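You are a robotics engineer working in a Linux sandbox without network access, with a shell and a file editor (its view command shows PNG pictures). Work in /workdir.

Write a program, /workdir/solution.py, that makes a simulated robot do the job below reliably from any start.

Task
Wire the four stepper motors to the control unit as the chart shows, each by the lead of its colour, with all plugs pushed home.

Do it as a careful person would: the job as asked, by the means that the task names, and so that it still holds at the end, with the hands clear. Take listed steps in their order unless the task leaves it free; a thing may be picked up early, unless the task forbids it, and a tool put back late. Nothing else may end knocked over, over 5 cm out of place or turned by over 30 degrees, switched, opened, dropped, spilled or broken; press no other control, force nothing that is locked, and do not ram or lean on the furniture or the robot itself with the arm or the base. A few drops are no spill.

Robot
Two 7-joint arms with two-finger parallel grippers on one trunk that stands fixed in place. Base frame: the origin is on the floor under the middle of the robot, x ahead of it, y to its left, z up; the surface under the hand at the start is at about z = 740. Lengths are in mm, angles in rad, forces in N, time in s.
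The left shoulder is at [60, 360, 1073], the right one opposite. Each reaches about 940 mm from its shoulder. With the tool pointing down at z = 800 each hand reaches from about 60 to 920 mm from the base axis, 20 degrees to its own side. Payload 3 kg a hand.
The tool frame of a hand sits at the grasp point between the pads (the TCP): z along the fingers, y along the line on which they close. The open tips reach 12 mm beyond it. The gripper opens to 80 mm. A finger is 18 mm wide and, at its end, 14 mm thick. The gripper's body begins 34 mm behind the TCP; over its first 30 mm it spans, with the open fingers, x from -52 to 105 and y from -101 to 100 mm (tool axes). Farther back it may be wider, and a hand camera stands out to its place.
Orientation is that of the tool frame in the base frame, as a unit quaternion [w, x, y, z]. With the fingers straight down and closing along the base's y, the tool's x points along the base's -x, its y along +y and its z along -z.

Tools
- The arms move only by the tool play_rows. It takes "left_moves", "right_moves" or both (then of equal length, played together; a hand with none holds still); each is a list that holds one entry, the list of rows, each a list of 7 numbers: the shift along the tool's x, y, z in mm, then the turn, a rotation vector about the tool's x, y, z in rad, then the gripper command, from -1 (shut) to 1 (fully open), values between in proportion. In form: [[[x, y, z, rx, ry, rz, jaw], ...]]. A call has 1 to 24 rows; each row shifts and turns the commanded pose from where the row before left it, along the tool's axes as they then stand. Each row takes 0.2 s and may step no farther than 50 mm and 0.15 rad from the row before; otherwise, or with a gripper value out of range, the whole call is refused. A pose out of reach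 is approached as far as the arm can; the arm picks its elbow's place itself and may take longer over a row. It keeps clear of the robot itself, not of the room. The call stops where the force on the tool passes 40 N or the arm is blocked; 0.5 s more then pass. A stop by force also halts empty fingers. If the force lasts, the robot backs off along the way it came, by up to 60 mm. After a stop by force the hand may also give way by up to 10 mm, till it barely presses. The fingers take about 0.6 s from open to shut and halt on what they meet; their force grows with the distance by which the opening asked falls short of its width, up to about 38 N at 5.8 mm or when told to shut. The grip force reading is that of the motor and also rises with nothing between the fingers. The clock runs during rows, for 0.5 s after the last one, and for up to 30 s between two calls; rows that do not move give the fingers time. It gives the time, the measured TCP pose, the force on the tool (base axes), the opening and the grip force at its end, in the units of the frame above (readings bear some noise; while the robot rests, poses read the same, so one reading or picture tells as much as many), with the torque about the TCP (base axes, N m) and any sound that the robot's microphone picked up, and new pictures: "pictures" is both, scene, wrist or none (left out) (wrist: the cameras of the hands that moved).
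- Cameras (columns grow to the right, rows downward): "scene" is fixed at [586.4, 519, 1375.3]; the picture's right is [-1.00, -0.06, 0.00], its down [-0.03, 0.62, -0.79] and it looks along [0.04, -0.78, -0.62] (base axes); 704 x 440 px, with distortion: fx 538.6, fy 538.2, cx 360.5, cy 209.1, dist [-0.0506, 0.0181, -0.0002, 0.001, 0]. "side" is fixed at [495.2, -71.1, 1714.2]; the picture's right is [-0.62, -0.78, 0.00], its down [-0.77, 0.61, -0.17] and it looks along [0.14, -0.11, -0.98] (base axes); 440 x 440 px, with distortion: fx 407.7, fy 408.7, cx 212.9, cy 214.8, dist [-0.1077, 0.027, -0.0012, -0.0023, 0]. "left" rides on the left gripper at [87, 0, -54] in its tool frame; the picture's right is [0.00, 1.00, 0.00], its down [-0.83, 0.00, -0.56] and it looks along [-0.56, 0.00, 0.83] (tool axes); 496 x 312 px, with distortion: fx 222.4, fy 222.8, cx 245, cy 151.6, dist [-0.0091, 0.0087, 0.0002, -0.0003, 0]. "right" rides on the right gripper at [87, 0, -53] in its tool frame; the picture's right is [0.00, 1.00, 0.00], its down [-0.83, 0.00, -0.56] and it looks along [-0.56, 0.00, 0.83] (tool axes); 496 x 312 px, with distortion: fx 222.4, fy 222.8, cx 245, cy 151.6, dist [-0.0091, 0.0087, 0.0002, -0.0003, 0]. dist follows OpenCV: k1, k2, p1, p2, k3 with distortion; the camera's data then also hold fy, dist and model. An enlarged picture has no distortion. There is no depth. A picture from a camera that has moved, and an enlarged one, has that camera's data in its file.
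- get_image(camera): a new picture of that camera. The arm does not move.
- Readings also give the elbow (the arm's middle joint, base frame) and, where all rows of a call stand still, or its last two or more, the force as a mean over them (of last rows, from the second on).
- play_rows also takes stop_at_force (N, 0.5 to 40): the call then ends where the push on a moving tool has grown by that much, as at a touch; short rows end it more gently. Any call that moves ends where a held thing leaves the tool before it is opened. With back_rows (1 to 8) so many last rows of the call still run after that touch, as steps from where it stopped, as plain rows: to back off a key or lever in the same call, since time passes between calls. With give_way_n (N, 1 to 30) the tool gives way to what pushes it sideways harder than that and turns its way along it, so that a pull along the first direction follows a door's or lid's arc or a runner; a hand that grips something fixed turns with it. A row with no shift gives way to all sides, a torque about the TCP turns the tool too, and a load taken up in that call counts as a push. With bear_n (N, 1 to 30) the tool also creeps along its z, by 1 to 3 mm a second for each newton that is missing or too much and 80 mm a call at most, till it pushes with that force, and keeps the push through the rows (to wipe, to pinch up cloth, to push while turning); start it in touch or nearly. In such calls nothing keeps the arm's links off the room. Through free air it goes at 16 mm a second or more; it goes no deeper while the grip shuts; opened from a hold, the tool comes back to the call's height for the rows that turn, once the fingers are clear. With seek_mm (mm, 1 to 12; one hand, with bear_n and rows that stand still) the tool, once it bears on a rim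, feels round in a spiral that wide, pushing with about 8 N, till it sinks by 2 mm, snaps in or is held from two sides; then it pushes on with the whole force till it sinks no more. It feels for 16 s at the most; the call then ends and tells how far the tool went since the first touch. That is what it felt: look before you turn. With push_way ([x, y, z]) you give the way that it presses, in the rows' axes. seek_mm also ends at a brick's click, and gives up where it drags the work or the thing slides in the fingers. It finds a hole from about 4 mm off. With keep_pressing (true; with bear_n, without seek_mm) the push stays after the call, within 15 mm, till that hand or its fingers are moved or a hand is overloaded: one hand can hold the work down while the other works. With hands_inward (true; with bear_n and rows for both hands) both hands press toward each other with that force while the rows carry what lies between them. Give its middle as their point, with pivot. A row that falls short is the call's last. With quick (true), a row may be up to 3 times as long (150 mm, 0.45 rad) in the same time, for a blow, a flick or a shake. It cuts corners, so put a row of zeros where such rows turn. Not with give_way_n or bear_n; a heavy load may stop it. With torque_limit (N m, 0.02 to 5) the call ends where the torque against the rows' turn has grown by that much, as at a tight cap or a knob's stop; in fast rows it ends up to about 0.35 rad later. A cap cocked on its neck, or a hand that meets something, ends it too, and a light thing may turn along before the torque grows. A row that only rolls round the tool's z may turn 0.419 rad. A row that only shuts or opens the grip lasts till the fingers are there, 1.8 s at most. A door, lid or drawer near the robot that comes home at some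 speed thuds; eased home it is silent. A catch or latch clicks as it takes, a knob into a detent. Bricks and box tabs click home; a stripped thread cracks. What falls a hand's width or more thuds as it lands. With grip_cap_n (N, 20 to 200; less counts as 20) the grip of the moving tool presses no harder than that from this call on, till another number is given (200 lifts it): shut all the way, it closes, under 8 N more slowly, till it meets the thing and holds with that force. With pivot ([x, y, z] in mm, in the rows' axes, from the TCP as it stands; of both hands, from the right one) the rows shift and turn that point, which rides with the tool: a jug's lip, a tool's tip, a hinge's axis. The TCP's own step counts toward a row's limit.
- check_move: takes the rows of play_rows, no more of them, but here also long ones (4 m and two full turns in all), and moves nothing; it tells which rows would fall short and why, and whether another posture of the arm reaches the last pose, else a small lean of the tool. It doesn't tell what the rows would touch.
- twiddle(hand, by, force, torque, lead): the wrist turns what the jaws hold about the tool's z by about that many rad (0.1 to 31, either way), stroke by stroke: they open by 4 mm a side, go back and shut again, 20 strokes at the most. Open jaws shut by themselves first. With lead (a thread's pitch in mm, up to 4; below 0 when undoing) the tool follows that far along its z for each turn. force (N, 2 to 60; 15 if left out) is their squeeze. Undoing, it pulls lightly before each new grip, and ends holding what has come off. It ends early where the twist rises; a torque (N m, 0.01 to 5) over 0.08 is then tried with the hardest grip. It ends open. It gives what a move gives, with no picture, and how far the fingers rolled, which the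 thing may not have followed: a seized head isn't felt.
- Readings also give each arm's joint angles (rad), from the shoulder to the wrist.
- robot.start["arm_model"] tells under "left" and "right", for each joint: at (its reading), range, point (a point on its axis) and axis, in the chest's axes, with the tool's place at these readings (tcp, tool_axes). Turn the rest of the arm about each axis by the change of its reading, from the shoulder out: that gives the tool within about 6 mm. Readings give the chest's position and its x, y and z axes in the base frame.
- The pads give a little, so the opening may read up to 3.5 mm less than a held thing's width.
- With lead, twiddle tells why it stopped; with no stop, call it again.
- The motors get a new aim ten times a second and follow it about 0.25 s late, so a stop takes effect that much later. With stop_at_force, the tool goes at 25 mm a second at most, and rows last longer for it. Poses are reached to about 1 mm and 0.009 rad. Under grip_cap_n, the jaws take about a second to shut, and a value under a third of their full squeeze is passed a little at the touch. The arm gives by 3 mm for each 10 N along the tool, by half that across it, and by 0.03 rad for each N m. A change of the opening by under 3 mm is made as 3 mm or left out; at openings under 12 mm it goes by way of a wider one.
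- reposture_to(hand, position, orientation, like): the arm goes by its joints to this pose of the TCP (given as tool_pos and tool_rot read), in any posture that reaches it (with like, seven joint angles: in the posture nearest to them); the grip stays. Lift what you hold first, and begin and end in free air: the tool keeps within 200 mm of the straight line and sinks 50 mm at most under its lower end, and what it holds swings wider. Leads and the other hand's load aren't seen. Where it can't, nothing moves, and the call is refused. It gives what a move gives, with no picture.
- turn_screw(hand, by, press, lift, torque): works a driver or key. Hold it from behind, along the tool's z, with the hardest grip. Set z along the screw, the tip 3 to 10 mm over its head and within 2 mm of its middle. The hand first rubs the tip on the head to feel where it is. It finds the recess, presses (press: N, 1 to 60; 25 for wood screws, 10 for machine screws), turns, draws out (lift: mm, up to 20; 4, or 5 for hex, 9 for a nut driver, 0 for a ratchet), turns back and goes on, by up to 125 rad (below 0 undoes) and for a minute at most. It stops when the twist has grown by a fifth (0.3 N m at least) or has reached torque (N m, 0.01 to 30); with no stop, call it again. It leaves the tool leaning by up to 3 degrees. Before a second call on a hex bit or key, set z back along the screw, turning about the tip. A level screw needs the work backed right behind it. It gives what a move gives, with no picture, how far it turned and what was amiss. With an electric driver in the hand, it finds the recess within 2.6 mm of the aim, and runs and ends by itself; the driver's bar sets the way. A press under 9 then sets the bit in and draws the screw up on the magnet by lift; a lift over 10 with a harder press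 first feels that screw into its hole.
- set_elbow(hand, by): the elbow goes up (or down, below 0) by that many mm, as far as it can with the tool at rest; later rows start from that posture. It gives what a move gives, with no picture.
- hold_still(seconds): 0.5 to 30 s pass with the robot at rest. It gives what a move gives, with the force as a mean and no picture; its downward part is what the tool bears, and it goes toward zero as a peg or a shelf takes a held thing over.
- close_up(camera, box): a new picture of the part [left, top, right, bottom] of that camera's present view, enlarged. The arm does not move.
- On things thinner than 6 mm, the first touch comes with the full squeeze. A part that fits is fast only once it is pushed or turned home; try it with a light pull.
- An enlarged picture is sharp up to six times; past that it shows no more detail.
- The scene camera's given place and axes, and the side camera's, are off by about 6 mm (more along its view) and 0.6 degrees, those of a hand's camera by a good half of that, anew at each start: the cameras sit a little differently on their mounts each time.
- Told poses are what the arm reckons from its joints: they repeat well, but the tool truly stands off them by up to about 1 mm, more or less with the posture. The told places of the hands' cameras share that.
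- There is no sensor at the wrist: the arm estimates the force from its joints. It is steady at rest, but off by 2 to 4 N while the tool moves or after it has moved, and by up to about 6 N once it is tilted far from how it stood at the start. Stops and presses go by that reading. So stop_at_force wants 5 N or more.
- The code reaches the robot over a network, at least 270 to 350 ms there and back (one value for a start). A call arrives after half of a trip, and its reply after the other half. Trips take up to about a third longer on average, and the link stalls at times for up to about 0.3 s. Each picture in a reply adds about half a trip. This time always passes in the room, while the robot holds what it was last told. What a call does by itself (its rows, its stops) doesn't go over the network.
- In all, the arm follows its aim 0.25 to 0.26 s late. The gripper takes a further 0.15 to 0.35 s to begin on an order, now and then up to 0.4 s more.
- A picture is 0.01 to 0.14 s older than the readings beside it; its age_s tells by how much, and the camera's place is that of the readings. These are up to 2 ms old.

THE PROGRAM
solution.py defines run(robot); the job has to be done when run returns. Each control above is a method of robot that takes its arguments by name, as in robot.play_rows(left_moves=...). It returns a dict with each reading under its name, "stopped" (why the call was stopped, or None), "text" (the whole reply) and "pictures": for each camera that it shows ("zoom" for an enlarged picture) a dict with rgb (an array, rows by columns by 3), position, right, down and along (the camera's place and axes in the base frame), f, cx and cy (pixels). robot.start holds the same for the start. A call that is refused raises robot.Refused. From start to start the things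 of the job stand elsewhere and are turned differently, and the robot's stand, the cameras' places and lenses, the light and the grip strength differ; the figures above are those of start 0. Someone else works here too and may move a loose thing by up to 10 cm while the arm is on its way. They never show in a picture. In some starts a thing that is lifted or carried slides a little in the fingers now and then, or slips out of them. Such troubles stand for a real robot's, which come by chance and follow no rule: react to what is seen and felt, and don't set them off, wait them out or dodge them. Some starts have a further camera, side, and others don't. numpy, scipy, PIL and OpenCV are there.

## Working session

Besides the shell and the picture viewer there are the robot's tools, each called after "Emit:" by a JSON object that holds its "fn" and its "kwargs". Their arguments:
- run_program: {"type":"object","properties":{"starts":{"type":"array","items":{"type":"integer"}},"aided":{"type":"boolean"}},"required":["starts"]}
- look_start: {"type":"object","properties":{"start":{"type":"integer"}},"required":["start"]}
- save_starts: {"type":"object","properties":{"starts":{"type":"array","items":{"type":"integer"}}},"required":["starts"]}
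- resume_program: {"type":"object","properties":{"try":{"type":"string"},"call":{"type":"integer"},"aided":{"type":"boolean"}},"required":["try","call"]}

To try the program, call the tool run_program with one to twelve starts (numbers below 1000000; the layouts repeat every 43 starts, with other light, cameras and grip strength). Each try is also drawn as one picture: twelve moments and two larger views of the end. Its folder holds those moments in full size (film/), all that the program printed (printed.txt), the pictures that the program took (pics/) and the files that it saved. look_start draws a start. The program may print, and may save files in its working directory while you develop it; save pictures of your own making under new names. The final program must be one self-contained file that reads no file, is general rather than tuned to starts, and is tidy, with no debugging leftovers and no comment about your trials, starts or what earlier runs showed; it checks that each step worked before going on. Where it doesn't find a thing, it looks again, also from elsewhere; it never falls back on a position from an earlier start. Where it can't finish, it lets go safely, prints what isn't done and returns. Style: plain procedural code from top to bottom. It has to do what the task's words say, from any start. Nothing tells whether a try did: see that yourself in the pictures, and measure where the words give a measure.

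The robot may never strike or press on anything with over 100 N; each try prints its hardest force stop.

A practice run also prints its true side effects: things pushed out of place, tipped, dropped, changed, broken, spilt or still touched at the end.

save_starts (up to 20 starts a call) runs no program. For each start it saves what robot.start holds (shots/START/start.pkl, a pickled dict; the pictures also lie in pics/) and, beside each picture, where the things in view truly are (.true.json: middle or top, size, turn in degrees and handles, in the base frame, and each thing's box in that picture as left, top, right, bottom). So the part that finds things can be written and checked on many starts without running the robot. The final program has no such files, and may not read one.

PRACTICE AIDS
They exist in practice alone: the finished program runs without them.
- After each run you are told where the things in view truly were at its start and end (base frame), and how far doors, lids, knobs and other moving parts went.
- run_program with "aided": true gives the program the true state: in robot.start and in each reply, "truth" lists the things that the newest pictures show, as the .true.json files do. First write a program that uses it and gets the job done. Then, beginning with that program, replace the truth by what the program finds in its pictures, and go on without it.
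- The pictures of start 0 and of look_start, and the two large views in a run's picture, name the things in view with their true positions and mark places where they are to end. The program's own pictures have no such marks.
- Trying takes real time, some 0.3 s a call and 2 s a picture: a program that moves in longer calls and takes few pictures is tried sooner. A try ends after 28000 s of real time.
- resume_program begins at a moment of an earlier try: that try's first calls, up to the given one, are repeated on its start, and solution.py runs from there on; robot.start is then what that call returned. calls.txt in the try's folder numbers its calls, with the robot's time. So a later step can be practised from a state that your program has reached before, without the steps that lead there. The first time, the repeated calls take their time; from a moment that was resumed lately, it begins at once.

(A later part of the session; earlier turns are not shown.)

Emit:
{"fn": "run_program", "kwargs": {"starts": [1]}}

```text
start 1: the program ran to its end; ended at 79 s after 54 calls; force stops 1, the hardest at 41 N; side effects: none; picture: runs/007_start1/film.png
truly, at the start (base frame, mm): red lead middle [627.0, 118.0, 742.0]; red plug middle [591.0, 6.0, 746.0], turned 174.0 degrees; red plug middle [637.0, 1.0, 746.0], turned 174.0 degrees; green lead middle [703.0, -231.0, 742.0]; green plug middle [703.0, -113.0, 746.0], turned -11.0 degrees; green plug middle [748.0, -122.0, 746.0], turned -11.0 degrees; blue lead middle [736.0, 114.0, 742.0]; blue plug middle [699.0, 2.0, 746.0], turned 173.0 degrees; blue plug middle [745.0, -4.0, 746.0], turned 173.0 degrees; yellow lead middle [616.0, -246.0, 742.0]; yellow plug middle [583.0, -133.0, 746.0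], turned 5.0 degrees; yellow plug middle [629.0, -129.0, 746.0], turned 5.0 degrees; levelling nut middle [641.0, 298.0, 747.0], turned 0.0 degrees; levelling nut middle [641.0, 373.0, 747.0], turned 0.0 degrees; levelling nut middle [713.0, 310.0, 747.0], turned 0.0 degrees; levelling nut middle [713.0, 385.0, 747.0], turned 0.0 degrees
truly, at the end (base frame, mm): red lead middle [627.0, 118.0, 742.0]; red plug middle [591.0, 6.0, 746.0], turned 174.0 degrees; red plug middle [637.0, 1.0, 746.0], turned 174.0 degrees; green lead middle [704.0, -231.0, 742.0]; green plug middle [703.0, -113.0, 746.0], turned -11.0 degrees; green plug middle [748.0, -122.0, 746.0], turned -11.0 degrees; blue lead middle [736.0, 114.0, 742.0]; blue plug middle [699.0, 2.0, 746.0], turned 173.0 degrees; blue plug middle [745.0, -4.0, 746.0], turned 173.0 degrees; yellow lead middle [659.0, -225.0, 751.0]; yellow plug middle [767.0, -181.0, 780.0], turned -88.0 degrees; yellow plug middle [631.0, -124.0, 746.0], turned 24.0 degrees; levelling nut middle [713.0, 310.0, 747.0], turned 0.0 degrees; levelling nut middle [641.0, 298.0, 747.0], turned 0.0 degrees; linear bearing middle [789.0, 315.0, 751.0], turned -90.0 degrees; linear bearing middle [831.0, 315.0, 751.0], turned -90.0 degrees
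.0
socket E [ 1.16  0.71 -1.71] 1.0
held [-14.5   0.3  10.3] [-0.  10.3  0.9] 0.93 1.0
pre [-13.2   0.3   0.1] [-0.3 -0.1 -0. ] [-0.6 -0.6  0.1] [-0.06, -0.15, 0.05] None []
still [-12.9   0.5   0.8] [-0.3 -0.2 -0. ] [-0.9 -0.4 -0.4] [-0.06, -0.22, 0.07] None []
still [-12.9   0.5   0.7] [-0.3 -0.2 -0. ] [-0.8 -0.3 -0.5] [-0.05, -0.22, 0.07] None []
-12.0 [-12.6   0.3  -0.2] [ 0.3 -0.1  0. ] [-0.4 -0.2 -0.2] [-0.07, -0.18, 0.08] None []
-10.5 [-10.3  -0.8  -0.2] [-0.3  0.3 -0. ] [ 1.1 -0.1 -1.3] [-0.12, -0.07, -0.07] None []
-9.0 [-8.7  0.6 -0.2] [ 0.3 -0.2  0. ] [-0.9 -1.5 -0.2] [0.11, -0.13, 0.05] None []
-7.5 [-7.9 -0.6 -0. ] [-0.4  0.4 -0. ] [-1.7  0.7 -2.7] [-0.08, -0.12, 0.04] None []
-6.0 [-6.6  0.5 -0.3] [ 0.2 -0.1 -0.1] [-3.2 -0.3 -2.5] [-0.07, -0.06, 0.0] None []
-4.5 [-6.3  0.3 -0.2] [0.3 0.  0. ] [-9.4 -1.  -0.9] [0.06, -0.1, 0.06] None []
-3.0 [-4.2  0.4 -0.2] [-0.4  0.4 -0.1] [-10.7  -1.2  -1.7] [-0.08, -0.1, -0.04] None []
-1.5 [-3.6  0.  -0.2] [-0.2 -0.1  0.4] [-17.3  -2.8   0.4] [-0.08, -0.04, 0.03] None []
0.0 [ 0.6 -0.  -0.2] [0.3 0.1 0. ] [-14.3   0.5  -1. ] [-0.14, -0.05, -0.01] None ['heard: snap']
1.5 [ 1.4  0.  -0.2] [0.3 0.  0.1] [-16.8  -0.5   0.1] [-0.17, -0.06, 0.08] None []
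3.0 [ 1.4  0.1 -0.2] [-0.3  0.  -0.1] [-20.1  -2.5   1. ] [-0.06, -0.16, 0.29] None []
4.5 [ 1.6  0.  -0.3] [-0.3 -0.2  0.2] [-29.9  -2.7   2.6] [-0.08, -0.16, 0.16] None []
6.0 [ 1.6  0.  -0.4] [-0.1  0.4  0.3] [-6.7 -1.3  0.9] [-0.15, -0.07, 0.07] stopped in row 3 (right hand): the force on the tool passed its limit at 41 N (the readings are from after the stop); the commanded pose is now the measured one ['stops so far: 1, the hardest at 41 N', 'stopped in row 3 (right hand): the force on the tool passed its limit at 41 N (the readings are from after the stop); the commanded pose is now the measured one']
held [-13.9   0.4  10.2] [ 0.  11.5  0.9] 0.87 0.0
0 [ 1.6  0.1 -0.3] [0.1 0.1 0.1] [ 2.3  0.7 -1.5] [-0.08, -0.01, 0.07] None ['stops so far: 1, the hardest at 41 N']
-1 [ 1.5  0.  -0.4] [ 0.1 -0.1 -0.1] [ 8.   0.2 -3.1] [-0.05, -0.05, 0.07] None ['stops so far: 1, the hardest at 41 N']
-2 [-1.3 -0.4 -0.5] [ 0.2 -0.1  0. ] [11.1  0.6 -5.2] [-0.01, -0.09, -0.03] None ['stops so far: 1, the hardest at 41 N']
open [-5.5  0.7 -0.2] [ 0.1  0.  -0.1] [ 0.4 -0.5 -0.1] [0.06, 0.04, 0.12] None ['stops so far: 1, the hardest at 41 N']
[-4.49940382 -0.27347805 -0.36809718] 1.0 0.13636363636363635
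['(-157.4 -82.7 5.7 | 114 -1 -2)', '(-2.7 -149.9 39.3 | 2 -18 -1)']
```

```bash
cd /workdir && ls -la . src && cat build.sh && cat src/1_head.py src/2_geometry.py
```

```text
.:
total 140
drwxr-xr-x  9 agent agent  4096 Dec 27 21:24 .
drwxr-xr-x 22 root  root   4096 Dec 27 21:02 ..
drwxr-xr-x  2 agent agent  4096 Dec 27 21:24 __pycache__
-rwxr-xr-x  1 agent agent   125 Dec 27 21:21 build.sh
-rw-r--r--  1 agent agent  1392 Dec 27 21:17 col.py
-rw-r--r--  1 agent agent   805 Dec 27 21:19 dev.py
-rw-r--r--  1 agent agent  1567 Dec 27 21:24 dev_ins.py
-rw-r--r--  1 agent agent   634 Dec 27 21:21 dev_survey.py
-rw-r--r--  1 agent agent  3500 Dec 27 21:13 dims.py
-rw-r--r--  1 agent agent  2662 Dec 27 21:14 fing.py
-rw-r--r--  1 agent agent  1352 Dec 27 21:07 geo.py
-rw-r--r--  1 agent agent  2016 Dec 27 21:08 lib.py
-rw-r--r--  1 agent agent  1514 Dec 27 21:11 main.py
-rw-r--r--  1 agent agent   653 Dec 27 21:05 mont.py
-rw-r--r--  1 agent agent  1203 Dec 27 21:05 mont2.py
drwxr-xr-x  2 agent agent  4096 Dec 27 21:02 pics
drwxr-xr-x 10 agent agent  4096 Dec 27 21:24 runs
drwxr-xr-x 34 agent agent  4096 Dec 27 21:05 shots
-rw-r--r--  1 agent agent   881 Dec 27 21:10 show.py
-rw-r--r--  1 agent agent 38103 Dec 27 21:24 solution.py
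drwxr-xr-x  2 agent agent  4096 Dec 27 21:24 src
drwxr-xr-x  3 agent agent  4096 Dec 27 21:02 start0
-rw-r--r--  1 agent agent  2149 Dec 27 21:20 t1.py
-rw-r--r--  1 agent agent  1041 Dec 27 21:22 t2.py
drwxr-xr-x  2 agent agent  4096 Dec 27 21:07 tmp

src:
total 60
drwxr-xr-x 2 agent agent 4096 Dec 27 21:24 .
drwxr-xr-x 9 agent agent 4096 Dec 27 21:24 ..
-rw-r--r-- 1 agent agent 1273 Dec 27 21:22 1_head.py
-rw-r--r-- 1 agent agent 3963 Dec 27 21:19 2_geometry.py
-rw-r--r-- 1 agent agent 9371 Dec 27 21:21 3_fitting.py
-rw-r--r-- 1 agent agent 6251 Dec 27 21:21 4_robot.py
-rw-r--r-- 1 agent agent 7310 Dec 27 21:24 5_survey.py
-rw-r--r-- 1 agent agent 4270 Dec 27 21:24 6_grasp.py
-rw-r--r-- 1 agent agent 3761 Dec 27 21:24 7_handling.py
-rw-r--r-- 1 agent agent  337 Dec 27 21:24 8_log.py
#!/bin/bash
cd /workdir; cat src/[1-8]*.py ${1:-src/9_run.py} > solution.py; python3 -m py_compile solution.py && echo built
"""Wire four stepper motors to a control unit, one coloured lead each.

Lengths are in mm. A pose is a pair (position, rotation matrix) in the base frame.
Rig axes: the origin is on the table under the middle of the control unit's face, x goes into the
sockets, y to the robot's left, z up. Plug axes: the origin is where the nose leaves the body,
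x goes along the nose, y across the wide side.
"""
import itertools

import cv2
import numpy as np
from scipy import ndimage
from scipy.spatial.transform import Rotation

HANDS = ("left", "right")
SIDE = {"left": 1, "right": -1}
HUES = {"red": 2, "green": 138, "blue": 221, "yellow": 47, "teal": 193}
CHROMA = {"red": (1, -.5, -.5), "green": (-.5, 1, -.5), "blue": (-.5, -.5, 1), "yellow": (.5, .5, -1),
          "teal": (-1, .5, .5)}
LEADS = ("red", "green", "blue", "yellow")
UP = np.array([0., 0., 1.])
FINGERS_DOWN = np.diag([-1., 1., -1.])

TABLE_Z = 740.
PORT_Y = {"M1": 66., "M2": 22., "M3": -22., "M4": -66.}
MOTOR_Y = (220., 150., -150., -220.)
SOCKET_Z = 40.
RIM_SIZE, RIM_WIDTH = (13.65, 9.85), .7
UNIT_BOX = ((0., -97., 11.), (60.5, 97., 67.5))
BODY_BOX = ((-26., -8., -6.5), (0., 8., 6.5))
NOSE_LENGTH = 10.1


CLEAR_HEIGHT = 80.
SURVEY_STOPS = ((-170, 90, 200, -6), (-170, -90, 200, -6), (-75, 0, 175, -18))


# ---------------------------------------------------------------- geometry

def turn(axis, degrees):
    return Rotation.from_euler(axis, degrees, degrees=True).as_matrix()


def hand_rotation(yaw, tilt=0., roll=0.):
    """Fingers down, with the camera looking along yaw; a positive tilt points the fingers forward."""
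    return turn("z", yaw) @ turn("x", roll) @ turn("y", -tilt) @ FINGERS_DOWN


def heading(direction):
    return np.degrees(np.arctan2(direction[1], direction[0]))


def wrap(degrees):
    return (degrees + 180) % 360 - 180


def angle_between(first, second):
    return np.degrees(Rotation.from_matrix(first.T @ second).magnitude())


def to_base(pose, points):
    return pose[0] + np.asarray(points, float) @ pose[1].T


def to_local(pose, points):
    return (np.asarray(points, float) - pose[0]) @ pose[1]


def compose(first, second):
    return to_base(first, second[0]), first[1] @ second[1]


def inverse(pose):
    return -pose[1].T @ pose[0], pose[1].T


def lattice(*axes):
    return np.stack(np.meshgrid(*axes, indexing="ij"), -1).reshape(-1, len(axes)).astype(float)


def rounded_box(box, radius):
    """Points whose convex hull is a box with rounded edges."""
    low, high = np.array(box[0]) + radius, np.array(box[1]) - radius
    ways = lattice((0, 1), (0, 1), (0, 1))[1:]
    ways /= np.linalg.norm(ways, axis=1, keepdims=True)
    return np.vstack([np.where(signs > 0, high, low) + radius * ways * signs
                      for signs in lattice((-1, 1), (-1, 1), (-1, 1))])


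BODY = rounded_box(BODY_BOX, 1.1)
NOSE = np.vstack([lattice((0, NOSE_LENGTH - 1.5), (-5.9, 5.9), (-4.07, 4.07)),
                  lattice((NOSE_LENGTH,), (-5., 5.), (-3.17, 3.17))])
TAIL = np.vstack([lattice((-26,), (-4, 4), (-4, 4)), lattice((-35,), (-3, 3), (-3, 3))])
UNIT = rounded_box(UNIT_BOX, 2.)


# ---------------------------------------------------------------- pictures

def camera_pose(view):
    return np.asarray(view["position"], float), np.column_stack([view["right"], view["down"], view["along"]])


def project(view, points):
    local = to_local(camera_pose(view), points)
    depth = np.maximum(local[..., 2], 1.)
    x, y = local[..., 0] / depth, local[..., 1] / depth
    if "dist" in view:
        k1, k2, p1, p2, k3 = view["dist"]
        r = np.minimum(x * x + y * y, 4.)
        gain = 1 + r * (k1 + r * (k2 + r * k3))
        x, y = (x * gain + 2 * p1 * x * y + p2 * (r + 2 * x * x),
                y * gain + 2 * p2 * x * y + p1 * (r + 2 * y * y))
    return np.stack([view["cx"] + view["f"] * x, view["cy"] + view.get("fy", view["f"]) * y], -1)


def pixels_per_mm(view, point):
    return view["f"] / max((point - view["position"]) @ view["along"], 1.)


def in_picture(view, pixels, margin=0.):
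    height, width = view["rgb"].shape[:2]
    return np.all((pixels >= margin) & (pixels <= np.array([width, height]) - 1 - margin), axis=-1)


def sample(image, pixels):
    return ndimage.map_coordinates(image, [pixels[..., 1], pixels[..., 0]], order=1, mode="nearest")


def table_grey(view):
    """The colour of the table, taken as the median of the picture's unsaturated middle tones."""
    pixels = view["rgb"][:view["rgb"].shape[0] * 2 // 3:2, ::2].reshape(-1, 3).astype(float)
    plain = pixels[(np.ptp(pixels, axis=1) < .3 * pixels.max(axis=1)) & (pixels.max(axis=1) > 30)]
    return np.median(plain, axis=0) if len(plain) else np.full(3, 90.)


def balanced(view):
    """The picture with the table's grey as one."""
    return (view["rgb"] / view["grey"]).astype(np.float32)


def colour_masks(view):
    hue, saturation, value = cv2.split(cv2.cvtColor(cv2.GaussianBlur(balanced(view), (0, 0), .6), cv2.COLOR_RGB2HSV))
    masks = {name: (abs(wrap(hue - centre)) < (20 if name == "green" else 11)) & (value > .3)
             & (saturation > {"yellow": .58, "red": .42}.get(name, .36)) for name, centre in HUES.items()}
    masks["white"] = (saturation < .25) & (value > 1.3)
    return masks
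```

```bash
cd /workdir && cat src/3_fitting.py src/4_robot.py
```

```text
# ---------------------------------------------------------------- fitting shapes to edges

def outline(view, pose, shape, spacing):
    """Points of a convex shape that lie on its outline in a picture, their normals there, and the outline."""
    pixels = project(view, to_base(pose, shape))
    hull = cv2.convexHull(pixels.astype(np.float32), returnPoints=False)[:, 0]
    points, normals = [np.zeros((0, 3))], [np.zeros((0, 2))]
    for a, b in zip(hull, np.roll(hull, -1)):
        side = pixels[b] - pixels[a]
        length = np.linalg.norm(side)
        count = min(int(length / spacing), 40)
        if count:
            normal = np.array([side[1], -side[0]]) / length
            points.append(shape[a] + np.outer((np.arange(count) + .5) / count, shape[b] - shape[a]))
            normals.append(np.tile(normal * np.sign(normal @ (pixels[a] - pixels.mean(axis=0))), (count, 1)))
    return np.vstack(points), np.vstack(normals), pixels[hull].astype(np.float32)


def depth_inside(polygon, pixels):
    return np.array([cv2.pointPolygonTest(polygon, (float(u), float(v)), True) for u, v in pixels])


def slopes(image, pixels, normals, reach):
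    """How fast the image rises along each normal, in steps of a quarter pixel, and those steps."""
    steps = np.arange(-round(4 * reach), round(4 * reach) + 1) / 4
    line = pixels[:, None] + steps[:, None] * normals[:, None]
    tangents = (normals @ [[0, 1], [-1, 0]])[:, None]
    profile = np.mean([sample(image, line + k * tangents) for k in (-1.5, -.5, .5, 1.5)], axis=0)
    return 4 * ndimage.gaussian_filter1d(profile, 2.5, axis=1, order=1, mode="nearest"), steps


def matches(view, points, pixels, normals, response, steps, least):
    """For each point, the pixel along its normal where the response peaks, and whether that is an edge."""
    peak = (response * (1 - .3 * (steps / steps[-1]) ** 2)).argmax(axis=1)
    found = (response[np.arange(len(peak)), peak] > least) & (peak > 0) & (peak < len(steps) - 1)
    return view, points, normals, pixels + steps[peak, None] * normals, found


def falling_edges(view, pose, points, normals, image, reach, least):
    pixels = project(view, to_base(pose, points))
    seen = in_picture(view, pixels, 2)
    rise, steps = slopes(image, pixels[seen], normals[seen], max(2., reach * pixels_per_mm(view, pose[0])))
    return matches(view, points[seen], pixels[seen], normals[seen], -rise, steps, least)


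def plug_edges(view, pose, reach, colour):
    """Edge matches for a plug's coloured body and for its white nose."""
    image = balanced(view)
    spacing = max(2., .7 * pixels_per_mm(view, pose[0]))
    body, nose, tail = (outline(view, pose, shape, spacing) for shape in (BODY, NOSE, TAIL))
    eye = to_local(pose, view["position"])[0]
    covers = ([nose[2]] if eye > 0 else [tail[2]] if eye < -26 else []), [body[2]]
    found = []
    for (points, normals, _), polygons, channel in zip((body, nose), covers, (image @ CHROMA[colour], image.min(axis=2))):
        free = np.ones(len(points), bool)
        for polygon in polygons:
            free &= depth_inside(polygon, project(view, to_base(pose, points))) < -.6 * spacing
        found.append(falling_edges(view, pose, points[free], normals[free], channel, reach, .035))
    return found


def unit_edges(view, pose, reach):
    points, normals, _ = outline(view, pose, UNIT, 3.)
    return [falling_edges(view, pose, points, normals, balanced(view) @ CHROMA["teal"], reach, .03)]


def rim_outline(view, pose):
    """Points on the middle line of a socket's rim, side by side, and their normals in the picture."""
    half = np.array([0, *RIM_SIZE]) / 2
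    outward = np.repeat([[0, 1, 0], [0, -1, 0], [0, 0, 1], [0, 0, -1]], 12, axis=0)
    along = np.cross(outward, [1, 0, 0])
    points = (outward + along * np.tile(np.linspace(-.8, .8, 12), 4)[:, None]) * half
    pixels = project(view, to_base(pose, points))
    normals = (project(view, to_base(pose, points + along)) - pixels) @ [[0, 1], [-1, 0]]
    normals *= np.sign(np.sum(normals * (pixels - pixels.mean(axis=0)), axis=1, keepdims=True))
    return points, pixels, normals / np.linalg.norm(normals, axis=1, keepdims=True)


def rim_edges(view, pose, reach, white_face):
    """Edge matches for a socket's grey rim, between the dark hole and the face around it."""
    points, pixels, normals = rim_outline(view, pose)
    scale = pixels_per_mm(view, pose[0])
    image = np.log(balanced(view)[..., 0] + .15)
    inner, steps = slopes(image, pixels - normals * scale * RIM_WIDTH / 2, normals, reach * scale)
    outer, _ = slopes(image, pixels + normals * scale * RIM_WIDTH / 2, normals, reach * scale)
    response = np.sqrt(np.maximum(inner, 0) * np.maximum(outer if white_face else -outer, 0))
    return [matches(view, points, pixels, normals, response, steps, .04)]


def shifted(pose, change):
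    return compose(pose, (change[:3], Rotation.from_rotvec(change[3:]).as_matrix()))


def misfit(pose, edges):
    return np.concatenate([np.sum((project(view, to_base(pose, points)) - pixels) * normals, axis=1)
                           for view, points, normals, pixels, _ in edges])


def fit_pose(guess, spread, find_edges, reaches, noise=.4):
    """Move a shape from its guessed pose till it fits the edges that are found within shrinking reaches.

    spread is how far the guess may be off, in mm and degrees, along and about the shape's axes. Returns
    the pose and, for each set of edges, the share of its points that fit.
    """
    stiffness = 1 / np.concatenate([spread[:3], np.radians(spread[3:])]) ** 2
    nudges = np.diag([1e-2] * 3 + [1e-3] * 3)
    change = np.zeros(6)
    for reach in reaches:
        edges = find_edges(shifted(guess, change), reach)
        found = np.concatenate([edge[4] for edge in edges])
        wide = max(noise, .3 * reach * pixels_per_mm(edges[0][0], guess[0]))
        for scale in np.geomspace(wide, max(noise, wide / 4), 4):
            errors = misfit(shifted(guess, change), edges)
            jacobian = np.column_stack([(misfit(shifted(guess, change + nudge), edges) - errors) / nudge.sum()
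                                        for nudge in nudges])
            weights = found / (scale ** 2 + errors ** 2) / 4
            change -= np.linalg.solve(jacobian.T @ (jacobian * weights[:, None]) + np.diag(stiffness),
                                      jacobian.T @ (errors * weights) + stiffness * change)
    pose = shifted(guess, change)
    return pose, [np.sum(edge[4] & (abs(misfit(pose, [edge])) < 2.5 * noise)) / max(len(edge[4]), 1) for edge in edges]


def camera_error(view, opening):
    """How far a hand's camera sits off its told place, in tool axes, from where it sees the pads' borders."""
    steps = np.linspace(0, 1, 10)[:, None]
    borders = [np.array(start) + steps * np.subtract(end, start) + [0, opening / 2, 0]
               for start, end in (((9, 9.4, 9), (9, 9.55, -3.7)), ((6.5, 8.3, -5.7), (-7, 8.3, -5.7)))]
    points = np.array([border * [1, side, 1] for border in borders for side in (-1, 1)])
    pixels = project(view, to_base(view["tool"], points))
    normals = (pixels[:, -1] - pixels[:, 0]) @ [[0, 1], [-1, 0]]
    normals *= np.sign(normals[:, :1]) * [[1], [-1], [1], [-1]] / np.linalg.norm(normals, axis=1, keepdims=True)
    points, normals = points.reshape(-1, 3), np.repeat(normals, len(steps), axis=0)
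    darkness = -np.log(view["rgb"].mean(axis=2) + 15)
    errors = lattice(*[np.arange(-11, 11.1, .75)] * 3)
    pixels = project(view, to_base(view["tool"], points - errors[:, None]))
    contrast = np.minimum(sample(darkness, pixels + 1.5 * normals) - sample(darkness, pixels - 1.5 * normals), .7)
    guess = shifted(view["tool"], np.r_[-errors[contrast.mean(axis=1).argmax()], 0, 0, 0])
    pose, (share,) = fit_pose(guess, (3, 3, 3, .01, .01, .01),
                              lambda at, reach: [falling_edges(view, at, points, -normals, darkness, reach, .03)], (1.5, 1))
    return -to_local(view["tool"], pose[0]) if share > .7 else None


def find_rig(views):
    """The rig's pose, from the outline of the teal control unit, or None."""
    inside = lattice((8, 54), np.linspace(-90, 90, 7), (67,)), lattice((0,), np.linspace(-88, 88, 5), (19,))
    around = np.vstack([lattice((72,), np.linspace(-90, 90, 5), (67,)), lattice((-8,), np.linspace(-90, 90, 5), (7,)),
                        lattice((15, 45), (-115, 115), (67,))])
    points = np.vstack([*inside, around])
    signs = np.r_[np.ones(len(points) - len(around)), -np.ones(len(around))]
    places = lattice(np.arange(620, 940, 6), np.arange(-350, 300, 6), (TABLE_Z,))
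    masks = [cv2.GaussianBlur(colour_masks(view)["teal"].astype(np.float32), (0, 0), 2) for view in views]
    best = 0., None
    for yaw in range(-24, 25, 4):
        spots = places[:, None] + points @ turn("z", yaw).T
        scores = sum(sample(mask, project(view, spots)) for view, mask in zip(views, masks)) @ signs
        if scores.max() > best[0]:
            best = scores.max(), (places[scores.argmax()], turn("z", yaw))
    return None if best[1] is None else refit_rig(views, best[1], (9, 6, 4, 3, 2))


def refit_rig(views, guess, reaches):
    pose, shares = fit_pose(guess, (10, 10, 1, .01, .01, 4), lambda at, reach: [
        edge for view in views for edge in unit_edges(view, at, reach)], reaches, noise=.8)
    return pose if max(shares) > .6 else None


# ---------------------------------------------------------------- moving and looking

def tool_pose(job, hand):
    w, x, y, z = job["readings"][hand + "_tool_rot"]
    return np.array(job["readings"][hand + "_tool_pos"], float), Rotation.from_quat([x, y, z, w]).as_matrix()


def opening(job, hand):
    return job["readings"][hand + "_grip_width"]


def force(job, hand):
    return np.array(job["readings"][hand + "_contact_force"], float)


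def steps_needed(start, goal, speed):
    return int(max(np.linalg.norm(goal[0] - start[0]) / (speed * .2), angle_between(start[1], goal[1]) / 7.5)) + 1


def rows_between(start, goal, count, jaw):
    step = Rotation.from_matrix(start[1].T @ goal[1]).as_rotvec() / count
    shift = start[1].T @ (goal[0] - start[0]) / count
    return [[*Rotation.from_rotvec(-k * step).apply(shift).tolist(), *step.tolist(), jaw] for k in range(count)]


def still_rows(job, hand, count):
    return [[0., 0., 0., 0., 0., 0., job["jaw"][hand]]] * count


def play(job, rows, **options):
    """Play rows for one hand or both. Returns whether they ran to their end."""
    for first in range(0, len(next(iter(rows.values()))), 24):
        reply = job["robot"].play_rows(**{hand + "_moves": [part[first:first + 24]] for hand, part in rows.items()},
                                       **options)
        job["readings"] = reply
        if reply["stopped"]:
            return False
    return True


def move(job, paths, speed=170., settle=0, **options):
    """Take each hand through its list of poses, all hands in step. Returns whether nothing stopped them."""
    rows = {hand: [] for hand in paths}
    starts = {hand: tool_pose(job, hand) for hand in paths}
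    for poses in zip(*paths.values()):
        goals = dict(zip(paths, poses))
        count = max(steps_needed(starts[hand], goals[hand], speed) for hand in paths)
        for hand in paths:
            rows[hand] += rows_between(starts[hand], goals[hand], count, job["jaw"][hand])
        starts = goals
    return play(job, {hand: part + still_rows(job, hand, settle) for hand, part in rows.items()}, **options)


def aim_jaws(job, hand, width):
    """Set the opening that the next rows of this hand will ask for."""
    job["jaw"][hand] = width / 40. - 1


def set_jaws(job, hand, width):
    aim_jaws(job, hand, width)
    play(job, {hand: still_rows(job, hand, 2)})


def raised(pose, height):
    """The same pose, at least so high over the table."""
    return np.array([*pose[0][:2], max(pose[0][2], TABLE_Z + height)]), pose[1]


def turning_path(hand, start, goal):
    """Poses from start to goal that turn the hand the way round that its wrist allows."""
    yaws = [wrap(heading(pose[1][:, 1]) - 90 + 70 * SIDE[hand]) for pose in (start, goal)]
    if abs(yaws[1] - yaws[0]) < 150:
        return [goal]
    return [((start[0] + goal[0]) / 2, hand_rotation(np.mean(yaws) - 70 * SIDE[hand])), goal]


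def travel(job, hand, goal, speed=170., settle=0):
    """Go up to where the hand clears the rig, across, and down to the goal."""
    start = raised(tool_pose(job, hand), CLEAR_HEIGHT)
    return move(job, {hand: [start, *turning_path(hand, start, raised(goal, CLEAR_HEIGHT)), goal]}, speed, settle)


def rest_pose(hand):
    return np.array([520., 420. * SIDE[hand] - 40, TABLE_Z + 250]), FINGERS_DOWN


def as_view(job, hand, picture):
    """A hand camera's picture with the tool's pose, the table's grey and the camera's true place."""
    view = dict(picture, tool=compose(camera_pose(picture), inverse(job["mount"][hand])), grey=job["grey"][hand])
    view["position"] = picture["position"] + view["tool"][1] @ job["camera_error"][hand]
    return view


def look_from(job, goals):
    """Move both hands and take a picture with each."""
    move(job, {hand: [pose] for hand, pose in goals.items()}, speed=200., settle=1)
    views = []
    for hand in goals:
        picture = job["robot"].get_image(camera=hand)["pictures"][hand]
        job["grey"][hand] = table_grey(picture)
        views.append(as_view(job, hand, picture))
    return views


def look_closely(job, hand, points, margin):
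    """An enlarged picture from a hand's camera that shows these points with a margin in mm."""
    view = dict(job["robot"].start["pictures"][hand])
    tool = tool_pose(job, hand)
    place, axes = compose(tool, job["mount"][hand])
    view.update(position=place + tool[1] @ job["camera_error"][hand], right=axes[:, 0], down=axes[:, 1], along=axes[:, 2])
    pixels = project(view, points)
    size = np.array(view["rgb"].shape[1::-1], float)
    span = np.ptp(pixels, axis=0) + 2 * margin * pixels_per_mm(view, np.mean(points, axis=0))
    span = size * np.clip(max(span / size), 1 / 6, .9)
    corner = np.clip((pixels.min(axis=0) + pixels.max(axis=0) - span) / 2, 0, size - span)
    reply = job["robot"].close_up(camera=hand, box=[*corner.tolist(), *(corner + span).tolist()])
    return as_view(job, hand, reply["pictures"]["zoom"])


def new_job(robot):
    job = {"robot": robot, "readings": robot.start, "jaw": dict.fromkeys(HANDS, 1.), "mount": {}, "grey": {},
           "camera_error": {hand: np.zeros(3) for hand in HANDS}, "plugged": {}}
    for hand in HANDS:
        job["mount"][hand] = compose(inverse(tool_pose(job, hand)), camera_pose(robot.start["pictures"][hand]))
        job["grey"][hand] = table_grey(robot.start["pictures"][hand])
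    return job


def find_cameras_and_rig(job):
    """Measure where the hands' cameras sit and where the rig stands. Returns whether that worked."""
    for ahead, aside in ((560, -50), (620, -130), (520, 30), (600, 80)):
        views = look_from(job, {hand: (np.array([ahead, aside + 170. * SIDE[hand], TABLE_Z + 250]), FINGERS_DOWN)
                                for hand in HANDS})
        errors = [camera_error(view, opening(job, hand)) for hand, view in zip(HANDS, views)]
        if any(error is None for error in errors):
            continue
        for hand, view, error in zip(HANDS, views, errors):
            job["camera_error"][hand] = job["camera_error"][hand] + error
            view["position"] = view["position"] + view["tool"][1] @ error
        job["rig"] = find_rig(views)
        if job["rig"] is not None:
            return True
    return False
```

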